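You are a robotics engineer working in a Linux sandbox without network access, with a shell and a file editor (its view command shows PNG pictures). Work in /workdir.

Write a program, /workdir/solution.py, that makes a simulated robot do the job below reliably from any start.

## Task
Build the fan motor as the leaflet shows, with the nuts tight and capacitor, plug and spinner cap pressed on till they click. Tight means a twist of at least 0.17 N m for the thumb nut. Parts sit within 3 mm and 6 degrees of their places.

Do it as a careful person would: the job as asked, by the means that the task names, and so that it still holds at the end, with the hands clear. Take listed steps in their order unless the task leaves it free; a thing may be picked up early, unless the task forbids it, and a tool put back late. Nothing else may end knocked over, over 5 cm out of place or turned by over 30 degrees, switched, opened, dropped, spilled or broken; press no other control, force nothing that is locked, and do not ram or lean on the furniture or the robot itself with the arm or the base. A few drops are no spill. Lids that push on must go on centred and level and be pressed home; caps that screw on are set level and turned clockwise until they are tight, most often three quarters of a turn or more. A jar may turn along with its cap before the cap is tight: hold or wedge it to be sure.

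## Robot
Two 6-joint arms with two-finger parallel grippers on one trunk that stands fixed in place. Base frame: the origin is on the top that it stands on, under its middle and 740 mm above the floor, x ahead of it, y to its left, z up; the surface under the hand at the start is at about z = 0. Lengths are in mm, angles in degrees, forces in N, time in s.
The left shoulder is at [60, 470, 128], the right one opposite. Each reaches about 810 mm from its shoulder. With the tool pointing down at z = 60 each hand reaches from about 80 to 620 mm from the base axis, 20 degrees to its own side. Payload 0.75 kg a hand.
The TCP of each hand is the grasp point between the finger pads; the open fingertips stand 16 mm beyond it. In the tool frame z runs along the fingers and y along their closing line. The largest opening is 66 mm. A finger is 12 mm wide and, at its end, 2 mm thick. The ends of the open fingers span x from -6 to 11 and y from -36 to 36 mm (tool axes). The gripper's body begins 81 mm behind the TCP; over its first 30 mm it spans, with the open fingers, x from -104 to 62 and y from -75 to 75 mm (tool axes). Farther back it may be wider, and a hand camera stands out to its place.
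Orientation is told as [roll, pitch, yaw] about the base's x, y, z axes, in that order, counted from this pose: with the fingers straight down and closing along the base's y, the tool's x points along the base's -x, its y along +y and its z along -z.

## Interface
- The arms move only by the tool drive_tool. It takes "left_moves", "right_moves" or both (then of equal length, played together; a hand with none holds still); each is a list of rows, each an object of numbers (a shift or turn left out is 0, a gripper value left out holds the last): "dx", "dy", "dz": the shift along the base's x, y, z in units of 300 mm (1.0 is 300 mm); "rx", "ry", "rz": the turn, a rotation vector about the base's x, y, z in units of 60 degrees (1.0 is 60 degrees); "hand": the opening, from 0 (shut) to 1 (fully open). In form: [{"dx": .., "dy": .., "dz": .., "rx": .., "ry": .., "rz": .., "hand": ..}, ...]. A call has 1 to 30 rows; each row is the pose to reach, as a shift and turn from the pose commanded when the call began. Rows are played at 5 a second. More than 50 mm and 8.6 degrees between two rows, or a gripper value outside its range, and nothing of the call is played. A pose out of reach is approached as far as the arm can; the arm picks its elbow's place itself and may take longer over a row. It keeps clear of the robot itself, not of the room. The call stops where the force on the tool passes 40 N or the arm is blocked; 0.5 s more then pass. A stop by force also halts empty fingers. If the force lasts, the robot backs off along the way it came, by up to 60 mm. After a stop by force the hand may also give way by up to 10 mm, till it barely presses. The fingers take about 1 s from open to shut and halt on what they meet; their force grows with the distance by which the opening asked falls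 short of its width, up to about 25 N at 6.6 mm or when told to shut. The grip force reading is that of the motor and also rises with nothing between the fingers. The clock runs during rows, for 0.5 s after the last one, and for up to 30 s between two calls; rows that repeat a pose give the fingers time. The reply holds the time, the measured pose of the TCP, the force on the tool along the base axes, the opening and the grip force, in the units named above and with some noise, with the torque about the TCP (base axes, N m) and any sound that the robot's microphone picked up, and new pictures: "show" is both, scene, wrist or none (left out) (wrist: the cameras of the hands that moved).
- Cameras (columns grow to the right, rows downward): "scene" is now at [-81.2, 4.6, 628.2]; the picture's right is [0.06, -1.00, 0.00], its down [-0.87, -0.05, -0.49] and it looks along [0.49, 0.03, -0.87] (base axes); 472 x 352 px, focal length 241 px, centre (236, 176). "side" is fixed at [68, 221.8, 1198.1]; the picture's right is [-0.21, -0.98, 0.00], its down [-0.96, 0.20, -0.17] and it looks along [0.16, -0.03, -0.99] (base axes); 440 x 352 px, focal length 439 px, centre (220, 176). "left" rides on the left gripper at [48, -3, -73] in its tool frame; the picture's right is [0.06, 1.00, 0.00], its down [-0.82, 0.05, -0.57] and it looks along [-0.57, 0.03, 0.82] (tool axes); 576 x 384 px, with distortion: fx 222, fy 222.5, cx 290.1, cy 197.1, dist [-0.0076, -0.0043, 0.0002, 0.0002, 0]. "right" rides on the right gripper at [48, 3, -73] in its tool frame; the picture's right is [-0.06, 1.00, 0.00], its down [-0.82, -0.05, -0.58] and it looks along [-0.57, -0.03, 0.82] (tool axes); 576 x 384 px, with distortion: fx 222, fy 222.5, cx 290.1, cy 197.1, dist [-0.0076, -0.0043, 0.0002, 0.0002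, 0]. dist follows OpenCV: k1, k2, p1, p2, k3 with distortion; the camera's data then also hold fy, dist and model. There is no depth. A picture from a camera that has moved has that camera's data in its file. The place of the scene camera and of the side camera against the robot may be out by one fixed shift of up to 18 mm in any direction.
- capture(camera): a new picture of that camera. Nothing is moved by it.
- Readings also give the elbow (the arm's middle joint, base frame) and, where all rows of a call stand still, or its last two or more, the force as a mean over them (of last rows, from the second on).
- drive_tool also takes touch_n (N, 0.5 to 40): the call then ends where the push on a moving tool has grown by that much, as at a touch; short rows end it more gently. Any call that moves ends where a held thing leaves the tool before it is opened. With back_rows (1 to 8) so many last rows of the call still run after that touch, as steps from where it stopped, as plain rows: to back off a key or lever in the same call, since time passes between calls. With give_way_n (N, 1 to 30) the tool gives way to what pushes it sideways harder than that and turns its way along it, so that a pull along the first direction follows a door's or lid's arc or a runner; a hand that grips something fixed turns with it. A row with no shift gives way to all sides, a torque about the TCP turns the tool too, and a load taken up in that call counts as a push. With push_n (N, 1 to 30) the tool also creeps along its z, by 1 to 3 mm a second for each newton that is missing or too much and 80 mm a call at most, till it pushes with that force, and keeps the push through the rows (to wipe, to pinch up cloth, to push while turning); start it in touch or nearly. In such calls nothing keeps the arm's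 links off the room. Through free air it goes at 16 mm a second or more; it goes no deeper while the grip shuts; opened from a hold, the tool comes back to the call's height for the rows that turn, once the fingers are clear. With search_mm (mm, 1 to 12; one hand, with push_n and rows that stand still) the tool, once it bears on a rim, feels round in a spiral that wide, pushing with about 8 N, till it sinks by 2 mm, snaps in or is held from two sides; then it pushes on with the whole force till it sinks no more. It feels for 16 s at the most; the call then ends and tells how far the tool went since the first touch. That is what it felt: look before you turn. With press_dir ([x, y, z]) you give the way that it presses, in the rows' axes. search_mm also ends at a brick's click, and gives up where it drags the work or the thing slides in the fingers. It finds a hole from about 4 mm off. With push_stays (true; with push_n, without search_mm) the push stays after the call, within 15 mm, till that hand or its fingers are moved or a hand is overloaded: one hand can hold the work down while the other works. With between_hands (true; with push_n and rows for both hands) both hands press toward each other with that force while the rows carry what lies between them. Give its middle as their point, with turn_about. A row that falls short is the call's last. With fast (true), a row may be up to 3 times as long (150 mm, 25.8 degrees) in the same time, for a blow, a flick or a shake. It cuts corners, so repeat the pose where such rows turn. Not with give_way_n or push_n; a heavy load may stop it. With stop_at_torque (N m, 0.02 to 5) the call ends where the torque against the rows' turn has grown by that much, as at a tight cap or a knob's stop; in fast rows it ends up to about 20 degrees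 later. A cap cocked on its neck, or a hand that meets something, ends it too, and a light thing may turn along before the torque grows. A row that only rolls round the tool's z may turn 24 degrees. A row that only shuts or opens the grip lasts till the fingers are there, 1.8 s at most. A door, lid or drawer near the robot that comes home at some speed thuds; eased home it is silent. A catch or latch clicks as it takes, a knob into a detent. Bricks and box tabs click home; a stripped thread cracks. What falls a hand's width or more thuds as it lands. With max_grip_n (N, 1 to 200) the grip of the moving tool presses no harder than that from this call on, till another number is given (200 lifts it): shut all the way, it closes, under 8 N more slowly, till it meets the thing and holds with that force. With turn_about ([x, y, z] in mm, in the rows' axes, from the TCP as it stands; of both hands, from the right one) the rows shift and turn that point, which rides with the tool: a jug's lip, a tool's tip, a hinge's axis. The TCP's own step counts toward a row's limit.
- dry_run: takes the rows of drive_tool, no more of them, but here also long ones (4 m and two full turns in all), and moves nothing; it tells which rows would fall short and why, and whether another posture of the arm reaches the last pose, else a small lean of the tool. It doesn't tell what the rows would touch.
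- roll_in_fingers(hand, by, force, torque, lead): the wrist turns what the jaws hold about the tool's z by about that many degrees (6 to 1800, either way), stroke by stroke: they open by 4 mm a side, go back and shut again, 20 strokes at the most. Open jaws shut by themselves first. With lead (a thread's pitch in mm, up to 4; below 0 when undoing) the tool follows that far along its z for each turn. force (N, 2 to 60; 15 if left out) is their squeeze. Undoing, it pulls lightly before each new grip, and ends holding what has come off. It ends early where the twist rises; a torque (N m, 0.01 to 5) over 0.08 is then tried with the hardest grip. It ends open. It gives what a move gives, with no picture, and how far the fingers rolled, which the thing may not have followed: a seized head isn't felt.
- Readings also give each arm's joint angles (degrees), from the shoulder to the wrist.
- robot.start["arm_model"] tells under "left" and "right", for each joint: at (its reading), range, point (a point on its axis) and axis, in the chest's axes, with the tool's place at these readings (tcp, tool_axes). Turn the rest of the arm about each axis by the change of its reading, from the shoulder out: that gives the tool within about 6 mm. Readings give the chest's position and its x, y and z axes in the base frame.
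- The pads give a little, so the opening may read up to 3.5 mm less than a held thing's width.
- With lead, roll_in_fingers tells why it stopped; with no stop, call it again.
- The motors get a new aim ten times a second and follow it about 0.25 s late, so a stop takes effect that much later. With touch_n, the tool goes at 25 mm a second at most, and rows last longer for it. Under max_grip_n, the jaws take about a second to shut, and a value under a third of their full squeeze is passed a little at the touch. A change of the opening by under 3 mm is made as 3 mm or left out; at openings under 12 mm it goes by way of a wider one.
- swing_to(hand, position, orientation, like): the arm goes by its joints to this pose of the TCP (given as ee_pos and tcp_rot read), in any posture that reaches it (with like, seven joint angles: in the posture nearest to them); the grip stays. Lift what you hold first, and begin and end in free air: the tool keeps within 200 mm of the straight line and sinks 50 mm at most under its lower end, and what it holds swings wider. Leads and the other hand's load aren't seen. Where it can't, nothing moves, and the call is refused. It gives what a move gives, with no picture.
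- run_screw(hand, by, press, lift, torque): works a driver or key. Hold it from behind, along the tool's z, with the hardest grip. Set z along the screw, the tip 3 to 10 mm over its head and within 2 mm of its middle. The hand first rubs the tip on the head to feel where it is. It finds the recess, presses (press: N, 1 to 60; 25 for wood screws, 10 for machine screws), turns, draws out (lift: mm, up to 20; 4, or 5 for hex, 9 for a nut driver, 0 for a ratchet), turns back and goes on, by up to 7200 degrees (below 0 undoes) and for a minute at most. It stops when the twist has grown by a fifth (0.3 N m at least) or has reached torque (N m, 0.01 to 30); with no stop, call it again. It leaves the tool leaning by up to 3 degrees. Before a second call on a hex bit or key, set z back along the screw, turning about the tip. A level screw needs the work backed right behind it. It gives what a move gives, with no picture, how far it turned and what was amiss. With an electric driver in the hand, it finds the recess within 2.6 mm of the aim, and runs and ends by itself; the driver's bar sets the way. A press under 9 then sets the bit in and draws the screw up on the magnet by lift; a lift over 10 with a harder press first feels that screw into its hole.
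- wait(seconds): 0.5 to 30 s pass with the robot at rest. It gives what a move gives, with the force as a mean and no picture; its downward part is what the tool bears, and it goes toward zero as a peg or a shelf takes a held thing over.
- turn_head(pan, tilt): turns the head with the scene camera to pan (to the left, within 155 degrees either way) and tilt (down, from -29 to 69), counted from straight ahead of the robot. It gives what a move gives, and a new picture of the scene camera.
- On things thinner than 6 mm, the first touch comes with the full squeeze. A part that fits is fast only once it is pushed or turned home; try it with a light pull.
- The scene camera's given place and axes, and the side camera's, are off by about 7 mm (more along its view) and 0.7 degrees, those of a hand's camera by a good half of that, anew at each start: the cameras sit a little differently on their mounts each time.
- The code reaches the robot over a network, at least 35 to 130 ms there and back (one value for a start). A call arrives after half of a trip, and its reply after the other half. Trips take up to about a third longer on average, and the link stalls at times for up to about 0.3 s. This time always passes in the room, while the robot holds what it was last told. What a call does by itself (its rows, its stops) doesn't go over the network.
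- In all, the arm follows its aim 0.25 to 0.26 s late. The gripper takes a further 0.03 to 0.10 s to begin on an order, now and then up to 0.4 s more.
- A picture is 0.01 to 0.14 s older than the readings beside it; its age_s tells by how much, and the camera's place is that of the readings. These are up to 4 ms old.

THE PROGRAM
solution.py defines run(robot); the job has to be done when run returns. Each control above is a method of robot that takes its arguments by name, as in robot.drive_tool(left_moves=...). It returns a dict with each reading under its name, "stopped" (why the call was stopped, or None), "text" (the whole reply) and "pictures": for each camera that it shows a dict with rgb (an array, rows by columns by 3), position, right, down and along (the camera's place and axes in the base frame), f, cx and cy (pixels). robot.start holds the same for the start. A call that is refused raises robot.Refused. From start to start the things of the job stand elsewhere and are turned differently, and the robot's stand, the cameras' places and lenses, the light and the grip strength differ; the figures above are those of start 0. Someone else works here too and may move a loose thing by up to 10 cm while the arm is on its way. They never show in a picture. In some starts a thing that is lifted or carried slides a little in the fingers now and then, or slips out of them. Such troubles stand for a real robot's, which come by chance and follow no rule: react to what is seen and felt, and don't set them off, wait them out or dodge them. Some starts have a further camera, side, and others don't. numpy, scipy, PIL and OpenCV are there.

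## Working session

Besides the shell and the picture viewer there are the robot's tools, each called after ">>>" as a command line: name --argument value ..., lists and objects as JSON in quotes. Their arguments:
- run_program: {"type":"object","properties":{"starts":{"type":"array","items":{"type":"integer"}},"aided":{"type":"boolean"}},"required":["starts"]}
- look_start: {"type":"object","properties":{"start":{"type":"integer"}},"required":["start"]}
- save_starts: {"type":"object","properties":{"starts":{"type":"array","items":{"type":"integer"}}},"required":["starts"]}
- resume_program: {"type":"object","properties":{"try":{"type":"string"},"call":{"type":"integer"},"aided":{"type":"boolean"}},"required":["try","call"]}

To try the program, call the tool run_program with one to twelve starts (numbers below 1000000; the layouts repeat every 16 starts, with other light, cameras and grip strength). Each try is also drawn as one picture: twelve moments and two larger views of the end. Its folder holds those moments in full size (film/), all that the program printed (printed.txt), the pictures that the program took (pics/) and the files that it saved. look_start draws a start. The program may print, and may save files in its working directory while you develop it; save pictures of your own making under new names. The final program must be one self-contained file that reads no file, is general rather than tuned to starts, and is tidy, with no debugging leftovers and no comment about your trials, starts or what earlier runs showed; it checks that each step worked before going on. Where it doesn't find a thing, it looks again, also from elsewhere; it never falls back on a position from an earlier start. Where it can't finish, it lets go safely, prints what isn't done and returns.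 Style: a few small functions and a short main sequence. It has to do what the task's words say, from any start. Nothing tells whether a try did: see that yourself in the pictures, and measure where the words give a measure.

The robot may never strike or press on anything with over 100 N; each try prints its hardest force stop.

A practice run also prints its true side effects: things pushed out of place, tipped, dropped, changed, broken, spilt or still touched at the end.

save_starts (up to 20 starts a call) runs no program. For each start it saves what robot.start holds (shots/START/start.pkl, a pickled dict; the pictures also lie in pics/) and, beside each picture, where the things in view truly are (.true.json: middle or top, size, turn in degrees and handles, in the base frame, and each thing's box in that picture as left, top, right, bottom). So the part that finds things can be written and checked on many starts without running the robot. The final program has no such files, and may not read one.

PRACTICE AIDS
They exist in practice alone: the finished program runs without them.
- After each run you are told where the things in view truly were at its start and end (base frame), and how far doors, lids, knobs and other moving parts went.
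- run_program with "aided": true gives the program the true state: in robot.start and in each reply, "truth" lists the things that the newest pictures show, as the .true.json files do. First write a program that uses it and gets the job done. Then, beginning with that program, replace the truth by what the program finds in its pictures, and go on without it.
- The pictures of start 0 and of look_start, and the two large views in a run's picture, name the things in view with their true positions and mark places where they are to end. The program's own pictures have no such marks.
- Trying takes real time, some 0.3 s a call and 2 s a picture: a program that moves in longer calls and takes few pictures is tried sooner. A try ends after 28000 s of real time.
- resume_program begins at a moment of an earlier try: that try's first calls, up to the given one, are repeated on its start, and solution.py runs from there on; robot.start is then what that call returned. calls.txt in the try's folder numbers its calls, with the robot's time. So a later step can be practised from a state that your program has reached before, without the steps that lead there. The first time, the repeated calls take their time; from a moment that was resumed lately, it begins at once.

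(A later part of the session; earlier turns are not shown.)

```bash
cd /workdir; cat src/e_view.py src/f_find.py
```

```text
# ---------------------------------------------------------------- pictures

PAINT_MEANS, PAINT_SPREADS = np.split(np.array(list(COLOURS.values()), np.float32), 2, axis=1)
TO_COLOUR = np.array([[1 / 3, -0.56, 0.83], [1 / 3, -0.27, -1.39], [1 / 3, 0.83, 0.56]], np.float32)


def likeness(colours, paints):
    """From 0 to 1, how well colours agree with paints."""
    off = (colours - PAINT_MEANS[paints]) / PAINT_SPREADS[paints]
    return (1 + np.einsum('...i,...i', off, off) / 9) ** -4


def paint_density(colours):
    """How likely each paint is to show these colours, with the paints along the first axis."""
    paints = np.arange(len(PAINT)).reshape((-1,) + (1,) * (colours.ndim - 1))
    return likeness(colours, paints) / PAINT_SPREADS.prod(axis=1)[paints]


def lens(focal, x, y, fy=None):
    return np.array([(focal, 0, x), (0, fy or focal, y), (0, 0, 1.0)])


class View:
    """A hand camera's picture, with the camera's pose and the part of the picture that the hand leaves free."""

    def __init__(self, arm, picture):
        self.arm, self.read, self.gap = arm, arm.joints - arm.offsets, arm.gap
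        self.lens = lens(picture['f'], picture['cx'], picture['cy'], picture.get('fy'))
        rgb = np.ascontiguousarray(picture['rgb'])
        self.image = cv2.GaussianBlur(cv2.undistort(rgb, self.lens, np.float64(picture.get('dist', [0] * 5))), (0, 0), 0.5)
        self.place()
        self.table = self.table_colour(arm.white)

    def place(self):
        self.tool = self.arm.chain(self.read + self.arm.offsets)[0]
        self.at = self.tool @ self.arm.mount
        self.free = np.ones(self.image.shape[:2], np.uint8)
        for finger in finger_corners(self.gap):
            pixels = np.rint(self.project(apply(self.tool, finger))).astype(np.int32)
            cv2.fillConvexPoly(self.free, cv2.convexHull(pixels), 0)
        self.free = cv2.erode(self.free, np.ones((7, 7), np.uint8), borderValue=0)

    @property
    def hand(self):
        """The fingers and what they hold, as pairs of solid and pose."""
        fingers = [(FINGER, self.tool @ np.diag([1, side, 1, 1]) @ shift(y=self.gap / 2)) for side in (1, -1)]
        return fingers + [(self.arm.load.kind, self.tool @ self.arm.load.at)] if self.arm.load else fingers

    def without(self, things):
        """The free part of the picture, less what shows things higher than the board."""
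        mask = self.free.copy()
        for solid, at in things:
            triangles = solid.facing(at, self.at[:3, 3])
            triangles = triangles[(triangles[..., 2].max(axis=1) > 12.5) | (solid not in (BASE, BOARD))]
            for corners in np.rint(self.project(triangles).clip(-3000, 3000)).astype(np.int32):
                cv2.fillConvexPoly(mask, corners, 0)
        return cv2.erode(mask, None)

    def table_colour(self, white):
        """The commonest colour at the table's level is the table's; a hue known before narrows the choice."""
        below = self.at[:3, 3] * [1, 1, 0] + np.mgrid[-200:200:5, -200:200:5, :1].reshape(3, -1).T
        below = below[self.shows(below) & (below[:, 0] > 50) & (below[:, 0] < 500)]
        colours = np.log(self.sample(self.project(np.r_[below, [self.at[:3, 3]]])[None])[0] + np.float32(10)) @ TO_COLOUR
        near = np.abs(colours[:, 1] + 0.375) < 0.275 if white is None else np.linalg.norm(colours[:, 1:] - white[1:], axis=1) < 0.08
        return np.float32(np.median(colours[near] if near.sum() > 50 else colours if white is None else [white], axis=0))

    def colours(self, rgb):
        return np.log(rgb + np.float32(10)) @ TO_COLOUR - self.table

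    def project(self, points):
        pixels = apply(inverse(self.at), points) @ self.lens.T
        return pixels[..., :2] / np.maximum(pixels[..., 2:], 1e-3)

    def sample(self, pixels, image=None):
        """The picture, or a map of the same size, at pixels given as rows by columns by 2."""
        pixels = pixels.clip(-9, 9999).astype(np.float32)
        return cv2.remap(self.image if image is None else image, pixels, None, cv2.INTER_LINEAR)

    def shows(self, points):
        return self.sample(self.project(points)[None], self.free)[0] > 0 if len(points) else np.zeros(0, bool)

    def outline(self, solid, at, others=(), masked=True):
        index, paints = solid.outline(at, self.at, others)
        points = apply(at, solid.points[index])
        seen = self.shows(points) if masked else np.all(np.abs(self.project(points) / self.lens[:2, 2] - 1) < 0.93, axis=1)
        return index[seen], paints[seen]

    def contrast(self, solid, at):
        """Above 0 where the picture is lighter at a solid's light paints than at its dark ones."""
        eye = self.at[:3, 3]
        areas = np.sum(solid.areas * unit(apply(inverse(at), eye) - solid.triangles[:, 0]), axis=1).clip(0)
        points, which = solid.scatter(areas / (np.bincount(solid.paints, areas)[solid.paints] + 20), 400)
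        points = apply(at, points)
        seen = self.shows(points) & ~hidden(points, solid.facing(at, eye), self.at)
        expected = PAINT_MEANS[solid.paints[which], 0]
        lightness = self.colours(self.sample(self.project(points)[None])[0])[:, 0]
        return np.sum((expected - np.sum(expected * seen) / max(seen.sum(), 1)) * lightness * seen) / (seen.sum() + 3)

    def lines(self, points, tangents):
        """Where pieces of edge lie in the picture, the direction to their left, and their length."""
        pixels = self.project(points)
        along = self.project(points + tangents) - pixels
        return pixels, unit(along)[:, ::-1] * [1, -1], np.linalg.norm(along, axis=1)

    def match(self, pixels, normals, paints, spread):
        """How far to its left each piece of edge is found in the picture, and from 0 to 1 how surely."""
        taps = np.arange(-np.ceil(2.5 * spread) - 2, np.ceil(2.5 * spread) + 2.1, 0.5, dtype=np.float32)
        across = pixels[:, None] + taps[:, None] * normals[:, None]
        beside = 0.8 * normals[:, None, ::-1] * [1, -1]
        profile = (self.sample(across + beside).astype(np.float32) + self.sample(across - beside)) / 2
        slope = profile[:, 5:-1] - profile[:, 1:-5]
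        slope = np.sqrt(np.einsum('...i,...i', slope, slope) / 12)
        before, here, after = slope[:, :-2], slope[:, 1:-1], slope[:, 2:]
        row, tap = np.nonzero((here > before) & (here >= after))
        before, here, after = before[row, tap], here[row, tap], after[row, tap]
        offset = taps[tap + 4] + 0.25 * (before - after) / (before - 2 * here + after)
        weight = here ** 2 / (here ** 2 + 16) * np.exp(-0.5 * (offset / spread) ** 2)
        for paint, side in ((paints[row, 0], tap + 7), (paints[row, 1], tap + 1)):
            weight *= np.where(paint < 0, 1, 0.4 + 0.6 * np.sqrt(likeness(self.colours(profile[row, side]), paint)))
        best, order = np.zeros((2, len(pixels))), weight.argsort()
        best[:, row[order]] = offset[order], weight[order]
        return best

    def equations(self, solid, at, outline, spread):
        """The normal equations for the step that nudges a solid onto its edges, and the length of edge that was
        found and that was sought."""
        index, paints = outline
        if not len(index):
            return np.zeros((6, 6)), np.zeros(6), np.zeros(2)
        points = apply(at, solid.points[index])
        pixels, normals, length = self.lines(points, solid.tangents[index] @ at[:3, :3].T)
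        offset, weight = self.match(pixels, normals, paints, spread)
        local = apply(inverse(self.at), points)
        pull = normals * self.lens[0, 0] / local[:, 2:]
        pull = np.c_[pull, -np.sum(pull * local[:, :2], axis=1) / local[:, 2]] @ self.at[:3, :3].T
        slopes = np.c_[pull, np.cross(points - at[:3, 3], pull)]
        weighted = slopes.T * weight * length.clip(0, 3) / (3 * spread ** 2)
        return weighted @ slopes, weighted @ offset, np.array([weight @ length, length.sum()])


Fit = collections.namedtuple('Fit', 'at information share length')


def fit(solid, views, expected, prior, others=(), spreads=(2.5, 2, 1.5, 1.2, 1, 0.8, 0.8), start=None, masked=True):
    """Fits a solid to its edges. Gives its pose as the last view has it (the views' places disagree a little),
    what the pictures tell of that, the share of its edges that was found, and their length in pixels."""
    spring = stiffness(0.8, 0.3) * (1 if len(views) > 1 else 1e6)
    at = expected if start is None else start
    own = [at] * len(views)
    for number, spread in enumerate(spreads):
        if number % 4 == 0:
            outlines = [view.outline(solid, place, others, masked) for view, place in zip(views, own)]
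        terms = [view.equations(solid, place, outline, spread) for view, place, outline in zip(views, own, outlines)]
        gives = [np.linalg.inv(matrix + spring) for matrix, _, _ in terms]
        pulls = [vector + matrix @ difference(place, at) for (matrix, vector, _), place in zip(terms, own)]
        information = sum(spring @ give @ matrix for give, (matrix, _, _) in zip(gives, terms))
        pull = sum(spring @ give @ pull for give, pull in zip(gives, pulls)) + prior @ difference(expected, at)
        step = np.linalg.solve(information + prior, pull)
        own = [nudged(at, give @ (pull + spring @ step)) for give, pull in zip(gives, pulls)]
        at = nudged(at, step)
    found, sought = sum(lengths for _, _, lengths in terms)
    return Fit(own[-1], information, found / (sought + 1e-9), sought)


class Patch:
    """A view turned toward a spot and scaled to a thing's radius, as maps of how much each pixel speaks for an edge
    in each of 8 directions and for each paint. Known things in front of the spot leave it blank."""
    SIZE = 100

    def __init__(self, view, spot, radius, known=()):
        camera, size = aimed(view.at[:3, 3], spot), self.SIZE
        distance = np.linalg.norm(spot - camera[:3, 3])
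        self.pixel = (radius + 5) / 34
        own = lens(distance / self.pixel, size / 2 - 0.5, size / 2 - 0.5)
        self.eye, self.projection = camera[:3, 3], own @ inverse(camera)[:3]
        warp = own @ camera[:3, :3].T @ view.at[:3, :3] @ np.linalg.inv(view.lens)
        rgb = cv2.warpPerspective(view.image, lens(2, 0.5, 0.5) @ warp, (2 * size, 2 * size))
        rgb = cv2.resize(np.float32(rgb), (size, size), interpolation=cv2.INTER_AREA)
        behind, covered = self.scenery(camera, own, distance, radius, known)
        self.free = cv2.erode(cv2.warpPerspective(view.free, warp, (size, size)) * ~covered, None, borderValue=0)
        density = paint_density(view.colours(rgb))
        expected = np.take_along_axis(density, behind[None], 0)[0] + 0.15 * density[:2].sum(0) + 0.1 * density.mean(0)
        paints = np.log((density + 2) / (expected + 2)).clip(-2, 2) / 2
        self.maps = np.float32(np.r_[self.edges(rgb, distance / view.lens[0, 0]), paints] * self.free).ravel()

    def scenery(self, camera, own, distance, radius, known):
        """The paint that known things show at each pixel, and where they stand in front of the spot."""
        grid = np.stack([*np.mgrid[0.5:self.SIZE:2, 0.5:self.SIZE:2][::-1], np.ones((self.SIZE // 2,) * 2)], -1)
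        points = apply(camera, grid.reshape(-1, 3) @ np.linalg.inv(own).T * distance)
        fronts = [solid.front(at, self.eye) for solid, at in known]
        triangles = [apply(at, solid.triangles[front]) for (solid, at), front in zip(known, fronts)]
        paints = np.concatenate([solid.paints[front] for (solid, _), front in zip(known, fronts)] + [[0]])
        ratio, which = cast(points, np.concatenate(triangles + [np.zeros((0, 3, 3))]), camera)
        maps = np.where(ratio > 0, paints[which], 0), ratio > distance / (distance - radius)
        return [m.reshape(grid.shape[:2]).repeat(2, 0).repeat(2, 1) for m in maps]

    def edges(self, rgb, source_pixel):
        gx, gy = (cv2.Sobel(rgb, -1, dx, 1 - dx) * max(source_pixel / self.pixel, 1) / 8 for dx in (1, 0))
        xx, xy, yy = (np.einsum('ijk,ijk->ij', a, b) / 3 for a, b in ((gx, gx), (gx, gy), (gy, gy)))
        maps = []
        for angle in np.arange(8) * np.pi / 8:
            c, s = np.float32([np.cos(angle), np.sin(angle)])
            across = (xx * s * s - 2 * xy * c * s + yy * c * c) / (xx + yy + 1e-3)
            maps.append(cv2.GaussianBlur(cv2.dilate(across ** 4 * (xx + yy) / (xx + yy + 30), None), (0, 0), 1) - 0.45)
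        return maps

    def score(self, solid, poses):
        """How much speaks for a solid at each of a stack of poses: by its edges, by its paints; and how much might."""
        toward = np.einsum('nij,ni->nj', poses[:, :3, :3], self.eye - apply(poses, solid.middle))
        directions, which = np.unique((toward @ DIRECTIONS.T).argmax(axis=1), return_inverse=True)
        points, paints, sizes = (np.array(column)[which] for column in zip(*map(solid.sketch, directions)))
        projection = np.float32(self.projection @ poses)
        local = projection[:, None, :, :3] @ np.swapaxes(points, 2, 3)
        spots = local[:, ::2] + projection[:, None, :, 3:]
        spots = spots[:, :, :2] / spots[:, :, 2:]
        along = local[:, 1, :2] - spots[:, 0] * local[:, 1, 2:]
        bins = np.rint(np.arctan2(along[:, 1], along[:, 0]) * (8 / np.pi)).astype(np.int32) % 8
        spots = (spots + 0.5).clip(0, self.SIZE - 1).astype(np.int32)
        cells = spots[:, :, 1] * self.SIZE + spots[:, :, 0]
        sizes = sizes / [self.pixel, 8 * self.pixel ** 2]
        found = self.maps[np.stack([bins, 8 + paints], axis=1) * self.SIZE ** 2 + cells].mean(axis=2) * sizes
        return np.c_[found, np.sum(self.free.ravel()[cells].mean(axis=2) * sizes, axis=1)]


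def climb(solid, patches, poses, rounds, settle=lambda tried: tried):
    """Random search from a stack of poses. Each round keeps so many, tries so many shaken copies of each, and
    shakes by so many mm and degrees. Gives the poses that are left, the best first."""
    def rate(poses):
        return sum(patch.score(solid, poses)[:, :2].sum(axis=1) for patch in patches)
    scores = rate(poses)
    for keep, copies, mm, degrees in rounds:
        kept = poses[np.argsort(-scores)[:keep]]
        steps = RANDOM.normal(size=(len(kept), copies, 6)) * np.r_[np.ones(3) * mm, np.radians(np.ones(3) * degrees)]
        steps[:, 0] = 0
        steps, parents = steps.reshape(-1, 6), kept.repeat(copies, axis=0)
        rotations = Rotation.from_rotvec(steps[:, 3:]).as_matrix() @ parents[:, :3, :3]
        tried = settle(pose(rotations, apply(parents, solid.middle) + steps[:, :3] - rotations @ solid.middle))
        scores = rate(tried).reshape(len(kept), copies)
        poses, scores = tried[np.arange(len(kept)) * copies + scores.argmax(axis=1)], scores.max(axis=1)
    return poses[np.argsort(-scores)]


# ---------------------------------------------------------------- finding things

class Relief:
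    """How high things stand over each spot of the table."""
    CELL, CORNER, SHAPE = 1.5, np.array([-150, -630]), np.array([600, 980])

    def __init__(self, things, heights=0):
        self.heights = np.zeros(self.SHAPE, np.float32)
        triangles = [solid.facing(at, at[:3, 3] + 1e6 * Z) for solid, at in things]
        triangles = np.concatenate(triangles + [np.zeros((0, 3, 3))])
        corners = np.int32(((triangles[..., :2] - self.CORNER) / self.CELL - 0.5)[..., ::-1] * 16)
        tops = triangles[..., 2].max(axis=1)
        for index in tops.argsort():
            cv2.fillConvexPoly(self.heights, corners[index], tops[index], shift=4)
        self.heights, self.maps = np.maximum(self.heights, heights), {}

    def grown(self, margin):
        """The greatest height within a margin of each cell; the least one, for a margin below 0."""
        if margin not in self.maps:
            self.maps[margin] = (cv2.dilate if margin > 0 else cv2.erode)(self.heights, disc(abs(margin) / self.CELL))
        return self.maps[margin]

    def under(self, points, margin=0):
        return self.grown(margin)[self.cells(points)]

    def cells(self, points):
        return tuple(((points[..., n] - self.CORNER[n]) / self.CELL).astype(np.int32).clip(0, self.SHAPE[n] - 1) for n in (0, 1))

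    def settle(self, kind, poses, free=0.0):
        """The poses, each raised or lowered till it lies within so many mm of resting."""
        points = apply(poses, kind.hull)
        low, high = (np.max(self.under(points, margin) - points[..., 2], axis=-1) for margin in (-3, 3 if free else -3))
        return pose(poses[..., :3, :3], poses[..., :3, 3] + np.clip(0, low - free, high + free)[..., None] * Z)


def disc(radius):
    return cv2.getStructuringElement(cv2.MORPH_ELLIPSE, (2 * int(round(radius)) + 1,) * 2)


class Hints:
    """What the views agree on about a rectangle of the table, apart from the known things: where each paint is,
    and where anything at all stands."""
    LEVELS = (2, 12, 34)

    def __init__(self, views, known, low, high, step=3):
        self.step = step
        self.grid = np.stack(np.meshgrid(*map(np.arange, low, high, [step] * 2), 0, indexing='ij'), -1)[:, :, 0] * 1.0
        ground = Relief(known)
        floor = self.grid + ground.under(self.grid)[..., None].clip(0, 12) * Z
        usual = np.ones((len(PAINT),) + floor.shape[:2], np.float32)
        usual[:2], usual[PAINT['plate']] = 4, np.where(ground.under(self.grid, 3) == 10, 8, 0.3 if known else 4)
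        masks = [view.without(known) for view in views]
        self.maps = np.array([self.agreement(views, masks, floor + level * Z, usual) for level in self.LEVELS])
        self.occupied = np.uint8(np.sum(self.maps[0] * (usual <= 1), axis=0) > 0.3)
        self.clear(np.linalg.norm(self.grid, axis=2) < 68)

    def agreement(self, views, masks, points, usual):
        total, weights = np.zeros_like(usual), np.zeros_like(usual[0])
        for view, mask in zip(views, masks):
            pixels, rays = view.project(points), view.at[:3, 3] - points
            weight = view.sample(pixels, mask) * np.float32(rays[..., 2] * 250 / np.einsum('...i,...i', rays, rays)) ** 2
            seen = weight > 0.05
            density = paint_density(view.colours(view.sample(pixels)[seen])) * usual[:, seen]
            total[:, seen] += weight[seen] * np.sqrt(density / (density.sum(axis=0) + 2))
            weights[seen] += weight[seen]
        return (total / (weights + 0.05)) ** 2

    def clear(self, mask):
        self.maps[:, :, mask > 0], self.occupied[mask > 0] = 0, 0

    def forget(self, kind, at):
        self.clear(Relief([(kind, at)]).under(self.grid, 4.5))

    def blobs(self):
        """Where something stands that is more than a speck, where it is large, and the bulk of what is large."""
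        some = cv2.morphologyEx(cv2.morphologyEx(self.occupied, cv2.MORPH_OPEN, disc(1)), cv2.MORPH_CLOSE, disc(2))
        _, labels, stats, _ = cv2.connectedComponentsWithStats(some)
        some, large = (some * (stats[labels, cv2.CC_STAT_AREA] * self.step ** 2 > area) for area in (450, 4000))
        closed = cv2.morphologyEx(large, cv2.MORPH_CLOSE, disc(9 / self.step))
        return some, large, cv2.morphologyEx(closed, cv2.MORPH_OPEN, np.ones((60 // self.step | 1,) * 2))

    def leaflets(self):
        """The poses of the two leaflets, whose pale sheets hide the far side of the table."""
        pale = np.tensordot([(name in ('white', 'grey', 'steel')) - (name in ('table', 'wood')) for name in PAINT], self.maps[0], 1)
        grid, yaws, heat = np.mgrid[-80:81:self.step, -260:261:self.step, :1].T[0].swapaxes(0, 1), range(-6, 7, 2), []
        for yaw in yaws:
            behind, aside, _ = np.moveaxis(apply(turn(Z, -yaw), grid), -1, 0)
            kernel = np.where((behind > 0) & (np.abs(aside) < 212), 1.0 * (behind < 72), -0.5 * (np.abs(behind) < 32))
            heat.append(cv2.filter2D(pale, -1, kernel * self.step ** 2, borderType=cv2.BORDER_CONSTANT))
        heat = np.array(heat) * (np.abs(self.grid[..., 0] - 510) < 90)
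        for _ in range(2):
            yaw, *cell = np.unravel_index(heat.argmax(), heat.shape)
            DBG.append(heat.max())
            if heat.max() > 1500:
                yield shift(*self.grid[tuple(cell)] - 4 * X) @ turn(Z, yaws[yaw])
            heat *= np.abs(self.grid[..., 1] - self.grid[tuple(cell)][1]) > 420

    def heights(self):
        """A guess at the height of unknown things, as for a Relief."""
        some, large, _ = self.blobs()
        inward = cv2.distanceTransform(cv2.morphologyEx(large, cv2.MORPH_CLOSE, disc(5)), cv2.DIST_L2, 3) * self.step
        beside_arm = np.hypot(self.grid[..., 0], np.abs(self.grid[..., 1]) - 470) < 240
        heights = np.maximum(some * 40.0, (inward > 0) * (60 + 3 * inward).clip(0, np.where(beside_arm, 130, 280)))
        scale, corner = self.step / Relief.CELL, (self.grid[0, 0, :2] - Relief.CORNER) / Relief.CELL - 0.5
        return cv2.warpAffine(np.float32(heights), np.c_[scale * np.eye(2), corner[::-1]], tuple(Relief.SHAPE[::-1]),
                              flags=cv2.INTER_NEAREST)

    def spots(self, paints, inner, outer):
        """Places with these paints in a ring around them and little beside it, the likeliest first."""
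        rim = max(12, (outer - inner) // 3)
        radius = self.step * np.hypot(*np.indices(disc((outer + rim) / self.step).shape) - round((outer + rim) / self.step))
        band, beside = (inner <= radius) & (radius <= outer), (inner - rim < radius) & (radius < outer + rim)
        kernel = band / band.sum() - 0.6 * (beside & ~band) / (beside & ~band).sum()
        _, large, bulk = self.blobs()
        allowed = (1 - 0.5 * large * (outer < 30)) * (1 - cv2.dilate(bulk, disc(4)) * (outer < 30))
        while True:
            heat = self.maps[:, [PAINT[name] for name in paints]].sum(axis=1).max(axis=0)
            heat = cv2.filter2D(heat, -1, kernel, borderType=cv2.BORDER_REPLICATE) * allowed
            if heat.max() < 0.03:
                return
            spot = self.grid[np.unravel_index(heat.argmax(), heat.shape)]
            allowed[np.linalg.norm(self.grid - spot, axis=2) < outer + 6] = 0
            yield spot


def best_views(views, spot, radius, count):
    """The views that show a spot largest and freest, from differing directions; the best comes last."""
    around = spot + radius * 0.7 * DIRECTIONS[::7]
    rays = np.array([view.at[:3, 3] - spot for view in views])
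    merit = np.array([view.shows(around).mean() for view in views]) ** 2 / np.linalg.norm(rays, axis=1)
    chosen, least = [], max(merit.max() / 5, 1e-4)
    while len(chosen) < count and merit.max() > least:
        chosen.append(merit.argmax())
        merit *= (np.linalg.norm(unit(rays) - unit(rays[chosen[-1]]), axis=1) / 0.4).clip(0, 1)
    return [views[index] for index in chosen[::-1]]


class Part:
    """A thing that was found: its kind, its pose, how well it fits the pictures, and how much of them it explains."""

    def __init__(self, kind, at, quality=0.0, evidence=0.0):
        self.kind, self.at, self.quality, self.evidence = kind, at, quality, evidence

    @property
    def middle(self):
        return apply(self.at, self.kind.middle)

    def overlaps(self, other):
        return np.linalg.norm((self.middle - other.middle)[:2]) < 16

    @property
    def leans(self):
        return np.min((self.at @ self.kind.alike)[:, 2, :3] @ self.kind.downs.T) > -np.cos(np.radians(3))


def rated(kind, fitted, patches):
    edges, paints, possible = sum(patch.score(kind, fitted.at[None])[0] for patch in patches)
    DBG.append((kind.name, round(angle_between(fitted.at[:3, 2], Z)), fitted.share, edges / (possible + 100), paints / (possible + 100), possible))
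    return Part(kind, fitted.at, fitted.share + (edges + paints) / (possible + 100), (edges + paints) * fitted.share)


Guess = collections.namedtuple('Guess', 'score kind at leaning odds')


def guessed(kind, rest, patches, spot, ground):
    """The pose near a spot in which a kind of thing best explains some patches, on one of its rests or, if none is
    given, leaning. Things seldom lean or stand on their heads."""
    leaning, size = rest is None, kind.radius
    count = (4000 if leaning else 900) // min(len(kind.alike), 3)
    yaws = Rotation.from_rotvec(RANDOM.uniform(0, 2 * np.pi, (count, 1)) * Z).as_matrix()
    rotations = Rotation.random(count, RANDOM).as_matrix() if leaning else yaws @ rest[:3, :3]
    middles = spot + RANDOM.normal(size=(count, 3)) * (size / 4 + 1) * [1, 1, 0]
    rounds = [(keep * (1 + 3 * leaning), copies, size * mm, degrees * np.array([leaning, leaning, 1])) for keep, copies, mm, degrees in
              ((12, 14, 0.1, 10), (5, 20, 0.06, 6), (2, 24, 0.035, 3.5), (1, 24, 0.02, 2))]
    at = climb(kind, patches, ground.settle(kind, pose(rotations, middles - rotations @ kind.middle)), rounds,
               lambda tried: ground.settle(kind, tried, 1.5))[0]
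    odds = (0.9 if leaning else 1) * (0.8 if (at @ kind.alike)[:, 2, 2].max() < -0.5 else 1)
    return Guess(odds * sum(patch.score(kind, at[None])[0, :2].sum() for patch in patches), kind, at, leaning, odds)


def recognise(kinds, views, spot, ground, known):
    """What the thing near a spot may be, among these kinds; the likeliest first."""
    def fitted(guess):
        expected, prior = ((guess.at, stiffness((4, 4, 1), 8)) if guess.leaning else
                           (ground.settle(guess.kind, guess.at), stiffness((4, 4, 0.3), (0.5, 0.5, 8))))
        part = rated(guess.kind, fit(guess.kind, views, expected, prior, known, (2, 1.5, 1.2, 1), guess.at), patches)
        return Part(part.kind, part.at, part.quality - 0.4 * (1 - guess.odds), part.evidence * guess.odds)

    radius = max(kind.radius for kind in kinds)
    centre = spot * [1, 1, 0] + (ground.under(spot, -3) + min(radius * 0.6, kinds[0].middle[2])) * Z
    views = best_views(views, centre, radius, 3)
    if not views:
        return []
    patches = [Patch(view, centre, radius + 4, known) for view in views]
    guesses = sorted((guessed(kind, rest, patches, spot, ground) for kind in kinds for rest in kind.rests), key=lambda guess: -guess.score)
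    parts = [fitted(guess) for guess in guesses[:4] if guess.score > 0.6 * guesses[0].score]
    best = max(parts, key=lambda part: part.evidence, default=None)
    if radius < 40 and best and (0.2 < best.quality < 0.7 or ground.under(best.middle, 24) - ground.under(best.middle, -24) > 2):
        leaning = [guessed(kind, None, patches, best.middle, ground) for kind in list(dict.fromkeys(guess.kind for guess in guesses))[:3]]
        parts += [fitted(guess) for guess in leaning if guess.score > 0.7 * guesses[0].score]
    return sorted(parts, key=lambda part: -part.evidence)


def track(kind, view, expected, prior, known, mm=5, degrees=6):
    """A thing that is expected within so many mm and degrees of a pose, as a view shows it."""
    patch = Patch(view, apply(expected, kind.middle), kind.radius + mm, known)
    rounds = [(1, 300, mm, degrees), (1, 160, mm / 2, degrees / 2), (1, 90, mm / 4, degrees / 4)]
    starts = expected, climb(kind, [patch], expected[None], rounds)[0]
    return max((rated(kind, fit(kind, [view], expected, prior, known, start=start), [patch]) for start in starts),
               key=lambda part: part.quality)


def find_in(view, kind, poses):
    """The fit of a large thing in a view whose own place is only roughly known, near one of these poses."""
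    patch = Patch(view, apply(poses[len(poses) // 2], kind.middle), 1.1 * kind.radius)
    at = climb(kind, [patch], poses, [(20, 20, 5, (2.5, 2.5, 4)), (6, 40, 3, 2), (3, 50, 1.5, 1)])[0]
    return fit(kind, [view], at, stiffness(10, 4), spreads=WIDE)


def find_fixed(kind, views, guesses, mm, degrees):
    """The pose of the base or the board, which stand flat. Each guess is a set of poses at one spot."""
    grid = np.linspace(-mm, mm, 13)
    shaken = np.array([shift(x, y) @ turn(Z, yaw) for x in grid for y in grid for yaw in np.linspace(-degrees, degrees, 11)])
    for poses in guesses:
        near = best_views(views, poses[0][:3, 3], kind.radius, 3)
        fits = [[find_in(view, kind, at @ shaken) for view in near] for at in poses]
        best = max(fits, key=lambda row: sum(f.share + view.contrast(kind, f.at) for f, view in zip(row, near)))
        DBG.append(np.round([np.mean([f.share + view.contrast(kind, f.at) for f, view in zip(row, near)]) for row in fits], 2))
        if near and np.mean([f.share for f in best]) > 0.27:
            at = np.median([f.at for f in best], axis=0)
            return shift(*at[:2, 3]) @ turn(Z, np.degrees(np.arctan2(at[1, 0], at[0, 0])))
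    raise Unfinished(f'the {kind.name} was not found')


WIDE = (5, 4, 3, 2.5, 2, 1.5, 1.2, 1, 0.8, 0.8)
DBG = []
```

```bash
cd /workdir; cat src/d_arm.py src/g_calibrate.py src/h_plan.py
```

```text
# ---------------------------------------------------------------- arms

UPPER_ARM, FOREARM, WRIST_TO_TCP = np.array([59.55, 0, 300]), 300.0, 199.7
JOINT_RANGES = np.array([(-170, 170), (-100, 67), (16, 174), (-150, 150), (10, 123), (-172, 172)])
# Degrees that each joint sags for a mm of lever of the elbow, the wrist, the tool and a load of 1 kg, and degrees
# that it trails unloaded.
SAG = np.array([(0, 0, 0, 0), (7, 14, 11, 20), (0, 11, 3, 11), (0, 0, 21, 50), (0, 0, 21, 50), (0, 0, 0, 0)]) / 1e4
FRICTION = np.array([0.18, 0.42, 0.25, 0.18, 0.2, 0.25])
SHOULDER = np.eye(6)[1]
FINGERS_DOWN = pose(np.diag([-1.0, 1, -1]))


def read_pose(reply, side):
    angles = Rotation.from_euler('xyz', reply[side + '_tcp_rot'], degrees=True)
    return pose(angles.as_matrix(), reply[side + '_ee_pos']) @ FINGERS_DOWN


def camera_pose(picture):
    u, _, v = np.linalg.svd(np.transpose([picture['right'], picture['down'], picture['along']]))
    return pose(u @ v, picture['position'])


class Arm:
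    """One arm. Its joints sag under their commands and trail them as they move, so the commands lead by as much."""

    def __init__(self, robot, side):
        self.robot, self.side, self.sign = robot, side, 1 if side == 'left' else -1
        self.shoulder = np.add(robot.start['arm_model'][side]['point'][1], robot.start['chest position']).round()
        self.offsets, self.white, self.clicked = np.zeros(6), None, False
        self.load, self.held_gap, self.fetched_from, self.shunned = None, 0, None, []
        self.note(robot.start)
        self.lead = self.lead_for(self.joints, 0)
        self.mount = inverse(self.tool) @ camera_pose(robot.start['pictures'][side])

    def note(self, reply):
        self.reply = reply
        self.joints = self.solve(read_pose(reply, self.side))[0] + self.offsets
        self.gap = reply[self.side + '_finger_gap']
        self.push = reply[self.side + '_ft_force'][2]
        self.clicked |= any(sound in reply.get('heard', '') for sound in ('click', 'snap'))

    @property
    def tool(self):
        return self.chain(self.joints)[0]

    def chain(self, joints):
        """The tool's pose at these joint angles, and a point and a direction of each joint's axis."""
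        axes = (-self.sign * Z, Y, Y, -self.sign * X, Y, -self.sign * X)
        links = (0 * X, UPPER_ARM, FOREARM * X, 0 * X, 0 * X, WRIST_TO_TCP * X)
        frame, points, directions = shift(*self.shoulder), [], []
        for angle, axis, link in zip(joints - np.array([0, 0, 90, 0, 0, 0]), axes, links):
            points.append(frame[:3, 3])
            directions.append(frame[:3, :3] @ axis)
            frame = frame @ turn(axis, angle) @ shift(*link)
        return frame @ turn(Y, 90), np.array(points), np.array(directions)

    def solve(self, tools):
        """The joint angles for one tool pose or a stack of them, and how many degrees of range each has to spare."""
        x, y, z = np.moveaxis(tools[..., :3, 3] - WRIST_TO_TCP * tools[..., :3, 2] - self.shoulder, -1, 0)
        upper, kink = np.linalg.norm(UPPER_ARM), np.arctan2(UPPER_ARM[0], UPPER_ARM[2])
        bend = np.arccos(np.clip((x * x + y * y + z * z - upper ** 2 - FOREARM ** 2) / (2 * upper * FOREARM), -1, 1))
        lean = np.arctan2(np.hypot(x, y), z) - np.arctan2(FOREARM * np.sin(bend), upper + FOREARM * np.cos(bend))
        heading = np.arctan2(y, x)
        forearm = Rotation.from_euler('yz', np.stack([lean + bend - np.pi / 2, heading], -1).reshape(-1, 2))
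        m = np.swapaxes(forearm.as_matrix(), 1, 2).reshape(tools[..., :3, :3].shape) @ tools[..., :3, :3]
        joints = np.degrees(np.stack([
            -self.sign * heading, lean - kink, bend + kink, -self.sign * np.arctan2(m[..., 1, 2], -m[..., 2, 2]),
            np.arccos(m[..., 0, 2].clip(-1, 1)), -self.sign * np.arctan2(m[..., 0, 1], -m[..., 0, 0])], -1))
        return joints, np.minimum(joints - JOINT_RANGES[:, 0], JOINT_RANGES[:, 1] - joints).min(axis=-1)

    def line(self, goal, joints):
        """Joint angles along the straight line to a tool pose, from where these joint angles put the tool."""
        start = self.chain(joints)[0]
        step = difference(goal, start)
        count = int(max(np.linalg.norm(step[:3]) / 20, np.degrees(np.linalg.norm(step[3:])) / 8)) + 1
        path = self.solve(np.array([nudged(start, step * n / count) for n in range(1, count + 1)]))[0]
        return list(np.unwrap(np.r_[[joints], path], period=360, axis=0)[1:])

    def lead_for(self, joints, ways):
        """How far the command lies from these joint angles while each joint moves up (1) or down (-1) or rests (0)."""
        tool, pivots, axes = self.chain(joints)
        load, mass = (apply(tool, self.load.middle), self.load.kind.mass) if self.load else (tool[:3, 3], 0)
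        levers = np.cross(axes[:, None], np.array([pivots[2], pivots[3], tool[:3, 3], load]) - pivots[:, None]) @ -Z
        sag = (SAG * levers) @ [1, 1, 1, mass]
        return ways * (FRICTION + 0.45 * np.abs(sag)) - sag

    def within_friction(self, factor):
        return self.lead.clip(self.lead_for(self.joints, -factor), self.lead_for(self.joints, factor))

    def commands(self, path, speed):
        """Joint commands that take the joints along a path at up to so many mm a second, and the way that each
        joint moves last. The first command only takes up the friction."""
        result, ways = [], np.zeros(6)
        for last, joints in zip([self.joints, *path], path):
            turned = np.where(np.abs(joints - last) > 0.05, np.sign(joints - last), ways)
            if not result or np.any(turned != ways):
                result.append(last + self.lead_for(last, 0.7 * turned))
            ways, gone = turned, difference(self.chain(joints)[0], self.chain(last)[0])
            count = int(max(np.linalg.norm(gone[:3]) / (speed / 5), np.degrees(np.linalg.norm(gone[3:])) / 7.5)) + 1
            result += list(np.linspace(result[-1], joints + self.lead_for(joints, ways), count + 1)[1:])
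        return result, ways

    def send(self, commands, opening=None, **options):
        """One call that plays joint commands, or none; tells whether it was stopped."""
        poses = [self.chain(joints - self.offsets)[0] for joints in [self.joints + self.lead, *commands]]
        steps = [difference(goal, poses[0]) / np.repeat([300, np.pi / 3], 3) for goal in poses[1:]]
        rows = [dict(zip(('dx', 'dy', 'dz', 'rx', 'ry', 'rz'), step.tolist())) for step in steps] or [{}, {}]
        if opening is not None:
            rows = [dict(row, hand=min(opening / 66, 1)) for row in rows]
        command = commands[-1] if len(commands) else self.joints + self.lead
        self.note(self.robot.drive_tool(**{self.side + '_moves': rows}, **options))
        self.lead, stopped = command - self.joints, self.reply['stopped']
        if stopped:
            self.lead = self.lead_for(self.joints, -0.7 * SHOULDER) * ('the measured one' not in stopped)
        if self.load and self.gap < self.held_gap - 3:
            load, self.load = self.load, None
            raise Mishap(f'the {load.kind.name} slipped out of the fingers', apply(self.tool, load.middle))
        return bool(stopped)

    def drive(self, path, speed=200, touching=False, show='none', **options):
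        """Takes the joints along a path and tells whether they were stopped. A move through free air also shows how
        far the commands truly lead."""
        (commands, ways), chunk = self.commands(path, speed), 22
        if 'touch_n' in options:
            self.send([commands.pop(0)])
        commands += commands[-1:] * (show != 'none')
        for first in range(0, len(commands), chunk):
            if self.send(commands[first:first + chunk], show=show if first + chunk >= len(commands) else 'none', **options):
                return True
        if not touching:
            self.lead += np.where(ways, 0.6 * (self.lead_for(self.joints, ways) - self.lead), 0)
            self.lead = self.within_friction(1.4)
        return False

    def move(self, goal, **options):
        """A straight line to a tool pose."""
        return self.drive(self.line(goal, self.joints), **options)

    def touch(self, goal, force=10, speed=25):
        """A straight line to a tool pose that ends where the hand bears on something; tells whether it does."""
        return self.move(goal, touching=True, touch_n=force, speed=speed)

    def feel(self, goal):
        """Like touch, but a touch only counts if it comes twice in one place, as friction feels much the same."""
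        for _ in range(4):
            before = self.tool
            if not self.touch(goal):
                return False
            if np.linalg.norm((self.tool - before)[:3, 3]) < 2.5:
                break
        return True

    def roll(self, angle, speed=115, **options):
        """Turns the last joint alone to an angle, at so many degrees a second; tells whether it was stopped."""
        start = self.joints + self.within_friction(1)
        return self.send(np.linspace(start, np.r_[start[:5], angle], int(abs(angle - start[5]) / (speed / 5)) + 2), **options)

    def grip(self, opening, **options):
        self.send([], opening, **options)

    def trim(self, goal, point, tolerance, tries=3):
        """Works off what friction leaves of the way to a tool pose, as seen at a point in the tool's axes. Small
        errors go by the shoulder and the wrist alone, whose moves scatter least."""
        used, scale = [1, 3, 4, 5], np.array([1, 1, 1, 50])
        for number in range(tries):
            tool, pivots, axes = self.chain(self.joints)
            here = apply(tool, point)
            slopes = twist(pivots, axes, here)[[0, 1, 2, 5]][:, used] * scale[:, None]
            step = np.linalg.solve(slopes, np.r_[apply(goal, point) - here, difference(goal, tool)[5]] * scale)
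            sizes = np.abs(step) * np.linalg.norm(slopes, axis=0)
            needed = sizes > np.maximum(tolerance * (1 + number / 4), [1, 0, 0, 0])
            log('    trim off', apply(goal, point) - here, 'tilt', difference(goal, tool)[3:] * 57.3, 'lead', self.lead - self.lead_for(self.joints, 0), 'push', self.push)
            if not needed.any():
                return
            if sizes[1:3].max() > 2.5:
                self.move(goal, speed=40)
            else:
                self.drive([self.joints + np.degrees(step * needed) @ np.eye(6)[used]])

    def dipped(self, joints, mm):
        """The joint angles at which a turn of the shoulder alone has lowered the tool by so many mm."""
        return joints + SHOULDER * np.degrees(mm / np.linalg.norm((self.chain(joints)[0][:3, 3] - self.shoulder)[:2]))


# ---------------------------------------------------------------- calibration

class Calibration:
    """Finds the base and the board, and with them the offsets of the arms' joints and their cameras' true mounts."""
    PRIOR = np.r_[np.tile(np.r_[np.radians([1, 0.7, 0.7, 2, 2, 2]), 3, 3, 3, np.radians([0.3] * 3)], 2), 50, 50, 1, 50, 50, 1]

    def __init__(self, arms, views):
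        self.arms, self.mounts = arms, [arm.mount for arm in arms]
        self.values, self.first, self.places, self.sightings = np.zeros(30), {}, {}, []
        own = [view for view in views if view.arm is arms[0]]
        spots = itertools.islice(Hints(own, [], (100, -50), (480, 420), 6).spots(('plate', 'grey'), 0, 85), 4)
        self.settle(BASE, find_fixed(BASE, own, [shift(*spot) @ QUARTERS for spot in spots], 35, 45), views)
        spots = itertools.islice(Hints(views, list(self.places.items()), (100, -400), (480, 420), 6).spots(('wood',), 0, 135), 3)
        beside = self.places[BASE] @ shift(y=-2 * BOARD.corners[:, 1].max())
        self.settle(BOARD, find_fixed(BOARD, views, [[beside]] + [shift(*spot) @ QUARTERS for spot in spots], 60, 30), views)

    def settle(self, kind, at, views):
        self.first[kind] = self.places[kind] = at
        for arm in self.arms:
            self.sight(kind, [view for view in views if view.arm is arm])
        for view in views:
            view.place()

    def sight(self, kind, views):
        """Fits a fixed thing in each view that shows enough of it, the best view first."""
        def shown(view):
            return view.shows(apply(self.places[kind], kind.points)).mean()
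        count = 0
        for view in sorted(views, key=lambda view: -shown(view) / np.linalg.norm((view.at - self.places[kind])[:3, 3])):
            view.place()
            at = self.places[kind]
            if shown(view) < 0.4:
                continue
            if count < 2:
                fitted = find_in(view, kind, np.array([shift(x, y) @ at for x in range(-30, 31, 6) for y in range(-30, 31, 6)]))
            else:
                fitted = fit(kind, [view], at, stiffness(10, 3), spreads=WIDE)
            if fitted.share > 0.3:
                count += 1
                self.add(view, kind, fitted)

    def add(self, view, kind, fitted):
        far = max(np.linalg.norm((view.at - fitted.at)[:3, 3]) / 300, 1) ** 2
        spread = np.linalg.inv(fitted.information + stiffness(50, 20)) + np.linalg.inv(stiffness(0.4 * far, 0.15 * far))
        self.sightings.append((view.arm, view.read, kind, inverse(view.at) @ fitted.at, np.linalg.inv(spread)))
        for tolerance in (300, 20):
            self.adjust(tolerance)

    def adjust(self, tolerance):
        """One step toward the values that explain all sightings; those off by more than the tolerance count less."""
        matrix, vector = np.diag(self.PRIOR ** -2), -self.values / self.PRIOR ** 2
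        for arm, read, kind, seen, weight in self.sightings:
            tool, points, axes = arm.chain(read + arm.offsets)
            camera, own, thing = tool @ arm.mount, 12 * self.arms.index(arm), 24 + 3 * (kind is BOARD)
            off, at, slopes = difference(self.places[kind], camera @ seen), (camera @ seen)[:3, 3], np.zeros((6, 30))
            slopes[:, own:own + 6], slopes[:3, own + 6:own + 9] = twist(points, axes, at), tool[:3, :3]
            slopes[:, own + 9:own + 12] = twist(camera[:3, 3], tool[:3, :3].T, at)
            slopes[[0, 1, 5], range(thing, thing + 3)] = -1
            weighted = slopes.T @ weight / (1 + off @ weight @ off / tolerance)
            matrix, vector = matrix + weighted @ slopes, vector + weighted @ off
        self.values += np.linalg.solve(matrix, vector)
        for arm, mount, values in zip(self.arms, self.mounts, self.values[:24].reshape(2, 12)):
            arm.offsets, arm.mount = np.degrees(values[:6]), nudged(mount, values[6:])
            arm.note(arm.reply)
        for (kind, first), (x, y, yaw) in zip(self.first.items(), self.values[24:].reshape(2, 3)):
            self.places[kind] = nudged(first, np.array([x, y, 0, 0, 0, yaw]))


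# ---------------------------------------------------------------- grips, and room for the hand

TIP = 16
PADS = np.array([3.25, 0, 12.0])
APPROACH = 36
SPARE_OPENING = 10
YAWS = np.array([turn(Z, yaw) for yaw in range(0, 360, 30)])
MAST = Solid(tube(0, 34, 0, 700, 'black'), 50), np.eye(4)

Grips = collections.namedtuple('Grips', 'holds widths leans halfway costs')


def pinch(height, width, depths, heading=0, radius=0, cost=0.0, leans=(0, 143)):
    """Grips on a point of a thing, closing along its y turned by a heading. The fingertips go by each of the depths
    beyond the point, and the hand leans from the thing's axis by so many degrees at least and at most."""
    point = turn(Z, heading) @ shift(0, radius, height)
    return [(point @ turn(Y, lean) @ half @ FINGERS_DOWN @ shift(-PADS[0], 0, depth - TIP), width, abs(lean),
             35 < abs(lean) < 55, cost + 0.4 * n) for lean in np.arange(-180, 180, 7.5) if leans[0] <= abs(lean) <= leans[1]
            for half in QUARTERS[::2] for n, depth in enumerate(depths)]


def endwise(length, depth):
    """Grips on both ends of a thing that lies on its side."""
    return [(turn(Z, angle) @ shift(z=length / 2) @ turn(X, 90) @ half @ FINGERS_DOWN @ shift(-PADS[0], 0, depth - TIP), length, 90, False, 2.0)
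            for angle in range(0, 360, 15) for half in QUARTERS[::2]]


def grips(*pinches):
    return Grips(*map(np.array, zip(*itertools.chain(*pinches))))


POLE_GRIPS = grips(pinch(44.5, 13.2, (3,), 90), pinch(44.5, 27.6, (3, -1), cost=0.5), endwise(51, 3))
GRIPS = {
    BEARING: grips(pinch(6.5, 30, (1.6,), leans=(0, 30)), pinch(5, 30, (2.5, 1), leans=(35, 90)), endwise(9, 3)),
    YOKE: grips(pinch(17, 27.2, (8,), -45, 53.6, leans=(0, 30))),
    RED_POLE: POLE_GRIPS,
    YELLOW_POLE: POLE_GRIPS,
    ROTOR: grips(pinch(128, 8, (8,), leans=(0, 30)), pinch(34, 41.6, (6,), cost=1, leans=(45, 90))),
    SPACER: grips(pinch(7, 18, (3, 1)), endwise(14, 4)),
    SHIELD: grips(pinch(32, 39.8, (6,), leans=(0, 15))),
    NUT: grips(pinch(9.5, 23, (3.5, 1)), endwise(14.6, 4)),
    PLUG: grips(pinch(20, 24, (4, 1, -1.5), 90), pinch(20, 11.6, (4,), cost=0.3), endwise(35.5, 2.2)),
    CAPACITOR: grips(pinch(21, 38, (5, 2, 0), 90), pinch(21, 15.6, (5,), cost=0.3), endwise(30, 4)),
    COLLAR: grips(pinch(5.5, 22, (2.8, 1)), endwise(10, 4)),
    IMPELLER: grips(pinch(22, 40.6, (3.5,), -105, leans=(0, 15))),
    CAP: grips(pinch(8, 26, (4, 1)), endwise(23, 5)),
}


def hand_shape():
    """Points on the hand, each with the way it goes as the hand opens, in groups. Each group comes with the margins
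    in mm, to the side and below, from those that it must keep to those that it had better keep."""
    def spaced(corners, step=8):
        lines = [np.linspace(a, b, int(np.linalg.norm(a - b, axis=-1).max() / step) + 2) for a, b in zip(corners, corners[1:])]
        return np.concatenate([line[:-1] for line in lines] + [corners[-1:]])

    def shell(*spans):
        points = np.array(list(itertools.product(*(np.linspace(a, b, (b - a) // 13 + 2) for a, b in spans))))
        return points[np.isin(points[:, 0], spans[0]) | np.isin(points[:, 1], spans[1]) | (points[:, 2] == spans[2][1])]

    loops = [loop for corners in finger_corners(0.01) for loop in spaced(corners.reshape(-1, 4, 3))]
    fingers = np.concatenate([spaced(np.r_[loop, loop[:1]], 8 if loop[0, 2] < -10 else 4)[:-1] for loop in loops])
    ways, low = np.sign(fingers) * Y / 2, fingers[:, 2] > -10
    body = np.concatenate([shell((-38, 30), (-75, 75), (-110, -81)), shell((-105, -38), (-27, 27), (-145, -88)),
                           shell((30, 62), (-14, 14), (-110, -66)), *[ring(50, z, 10) for z in (-160, -200, -240)]])
    return [(((-1.5, -2.5), (0, -1.2), (1.5, 0.7), (3, 0.7), (6, 0.7)), fingers[low], ways[low]),
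            (((0, -1), (1.5, 1), (3, 1.5), (6, 2), (12, 3)), fingers[~low], ways[~low]),
            (((3, -1), (6, 2), (9, 4.5), (12, 8), (24, 13)), body, 0 * body)]


HAND = hand_shape()


def costs(arm, tools, openings, relief):
    """How awkward each of these tool poses is; infinite where it is out of reach or the hand has no room."""
    shape = tools.shape[:-2]
    tools, openings = tools.reshape(-1, 4, 4), np.broadcast_to(openings, shape).ravel()
    total = np.where((tools[:, 2, 2] < -0.5) & (np.abs(tools[:, 2, 1]) < 0.5), 1 + tools[:, 2, 2] + 2 * np.abs(tools[:, 2, 1]), np.inf)
    fine = np.flatnonzero(np.isfinite(total))
    if len(fine):
        joints, spare = arm.solve(tools[fine])
        spare = np.minimum(spare, arm.solve(tools[fine] @ shift(z=-APPROACH))[1])
        total[fine] += np.where(spare < 2, np.inf, (14 - spare).clip(0) / 10)
        total[fine] += np.abs(joints - arm.joints).max(axis=1) / 400 + np.abs(joints[:, 3]) / 200
    for shunned in arm.shunned:
        total += 3 * (np.linalg.norm((tools - shunned)[:, :3] * [80, 80, 80, 1], axis=(1, 2)) < 45)
    for margins, points, ways in HAND:
        fine = np.flatnonzero(np.isfinite(total))
        for chunk in np.array_split(fine, len(fine) // 400 + 1):
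            spots = apply(np.float32(tools[chunk]), np.float32(points + ways * openings[chunk, None, None]))
            cells = relief.cells(spots)
            for (aside, below), cost in zip(margins, (np.inf, 15, 4, 0.6, 0.25)):
                total[chunk[np.any(relief.grown(aside)[cells] + below > spots[..., 2], axis=-1)]] += cost
    return total.reshape(shape)


def roomy(arm, tool, openings, relief):
    """The widest of these openings that isn't awkward at a tool pose."""
    openings = np.minimum(openings, 66)
    return openings[np.argmin(costs(arm, np.array([tool] * len(openings)), openings, relief) - openings / 60)]


def via(arm, end, height, pull):
    """The highest tool pose within reach, up to a height, over a spot so many mm nearer the shoulder than a pose."""
    inward = pull * unit((arm.shoulder - end[:3, 3]) * [1, 1, 0])
    rungs = np.array([shift(*inward + up * Z) @ end for up in np.linspace(max(height - end[2, 3], 0), 0, 12)] + [end])
    joints, spare = arm.solve(rungs)
    fine = (spare > 0) & (np.abs(joints[:, 5] - joints[-1, 5]) < 90)
    return rungs[fine.argmax()] if fine.any() else end


def route(arm, goal, relief, floor):
    """Joint angles along a short way to a tool pose that keeps the hand and its load clear of things, and that
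    crosses the table no lower than the floor."""
    points = np.concatenate([points + ways * arm.gap for _, points, ways in HAND]
                            + ([apply(arm.load.at, arm.load.kind.hull)] if arm.load else []))
    ends, best = (arm.tool, goal), (np.inf, None)
    for detour, height, pull in sorted((height + 2 * pull, height, pull) for height in range(0, 360, 30) for pull in (0, 30, 90)):
        if detour / 100 > best[0] or 0 < height <= min(end[2, 3] for end in ends):
            continue
        first, second = (via(arm, end, height, pull) for end in ends)
        up, joints = arm.line(first, arm.joints), arm.solve(second)[0]
        count = int(max(np.abs(joints - up[-1]).max() / 5, np.linalg.norm(first - second) / 15)) + 2
        path = up + list(np.linspace(up[-1], joints, count)) + arm.line(goal, joints)
        spots = apply(np.array([arm.chain(angles)[0] for angles in path]), points)
        cost = detour / 100 + sum(weight * np.any(relief.under(spots, margin) + margin > spots[..., 2], axis=1).sum()
                                  for margin, weight in ((0, 30), (6, 3), (13.5, 0.5)))
        if np.linalg.norm((ends[0] - goal)[:2, 3]) > 40:
            cost += max(floor - spots[len(up):len(up) + count, :, 2].min(), 0) / 25
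        best = min(best, (cost, path), key=lambda pair: pair[0])
    return best[1]


def resting(kind):
    """The poses in which a kind of thing can be set down with its middle over the origin; the upright ones first."""
    alike = kind.alike[::ROUND // 2] if kind.round else kind.alike
    turned = [rest @ same for rest in kind.rests for same in alike]
    poses = [shift(*-apply(at, kind.middle)[:2], -apply(at, kind.hull)[:, 2].min()) @ at for at in turned]
    return np.array(poses), np.arange(len(poses)) < len(alike)


def free_spots(arms, relief, radius, near):
    """Poses on flat tops with room for a thing of this radius that these arms reach, and what each costs."""
    flat = (relief.heights < 12.5) & (cv2.dilate(relief.heights, None) == cv2.erode(relief.heights, None))
    grid = np.mgrid[110:440:6, -150:440:6, :1].reshape(3, -1).T * 1.0
    room = cv2.distanceTransform(np.uint8(flat), cv2.DIST_L2, 5)[relief.cells(grid)] * relief.CELL - radius
    cost = np.where(room > 3, (45 - room).clip(0) / 20, np.inf) + np.linalg.norm(grid - near, axis=1) / 300
    cost += sum(relief.under(grid, margin) > 95 for margin in (60, 110))
    for arm in arms:
        reach = np.linalg.norm((grid - arm.shoulder)[:, :2], axis=1)
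        cost += ((reach - 520).clip(0) / 50) ** 2 + (260 - reach).clip(0) / 30
    chosen = []
    while len(chosen) < 10 and np.isfinite(cost.min()):
        spot = grid[cost.argmin()]
        chosen.append((shift(*spot[:2], relief.under(spot)), cost.min()))
        cost[np.linalg.norm(grid - spot, axis=1) < 35] = np.inf
    if not chosen:
        raise Unfinished('there is no free spot to put a part down')
    return map(np.array, zip(*chosen))
```

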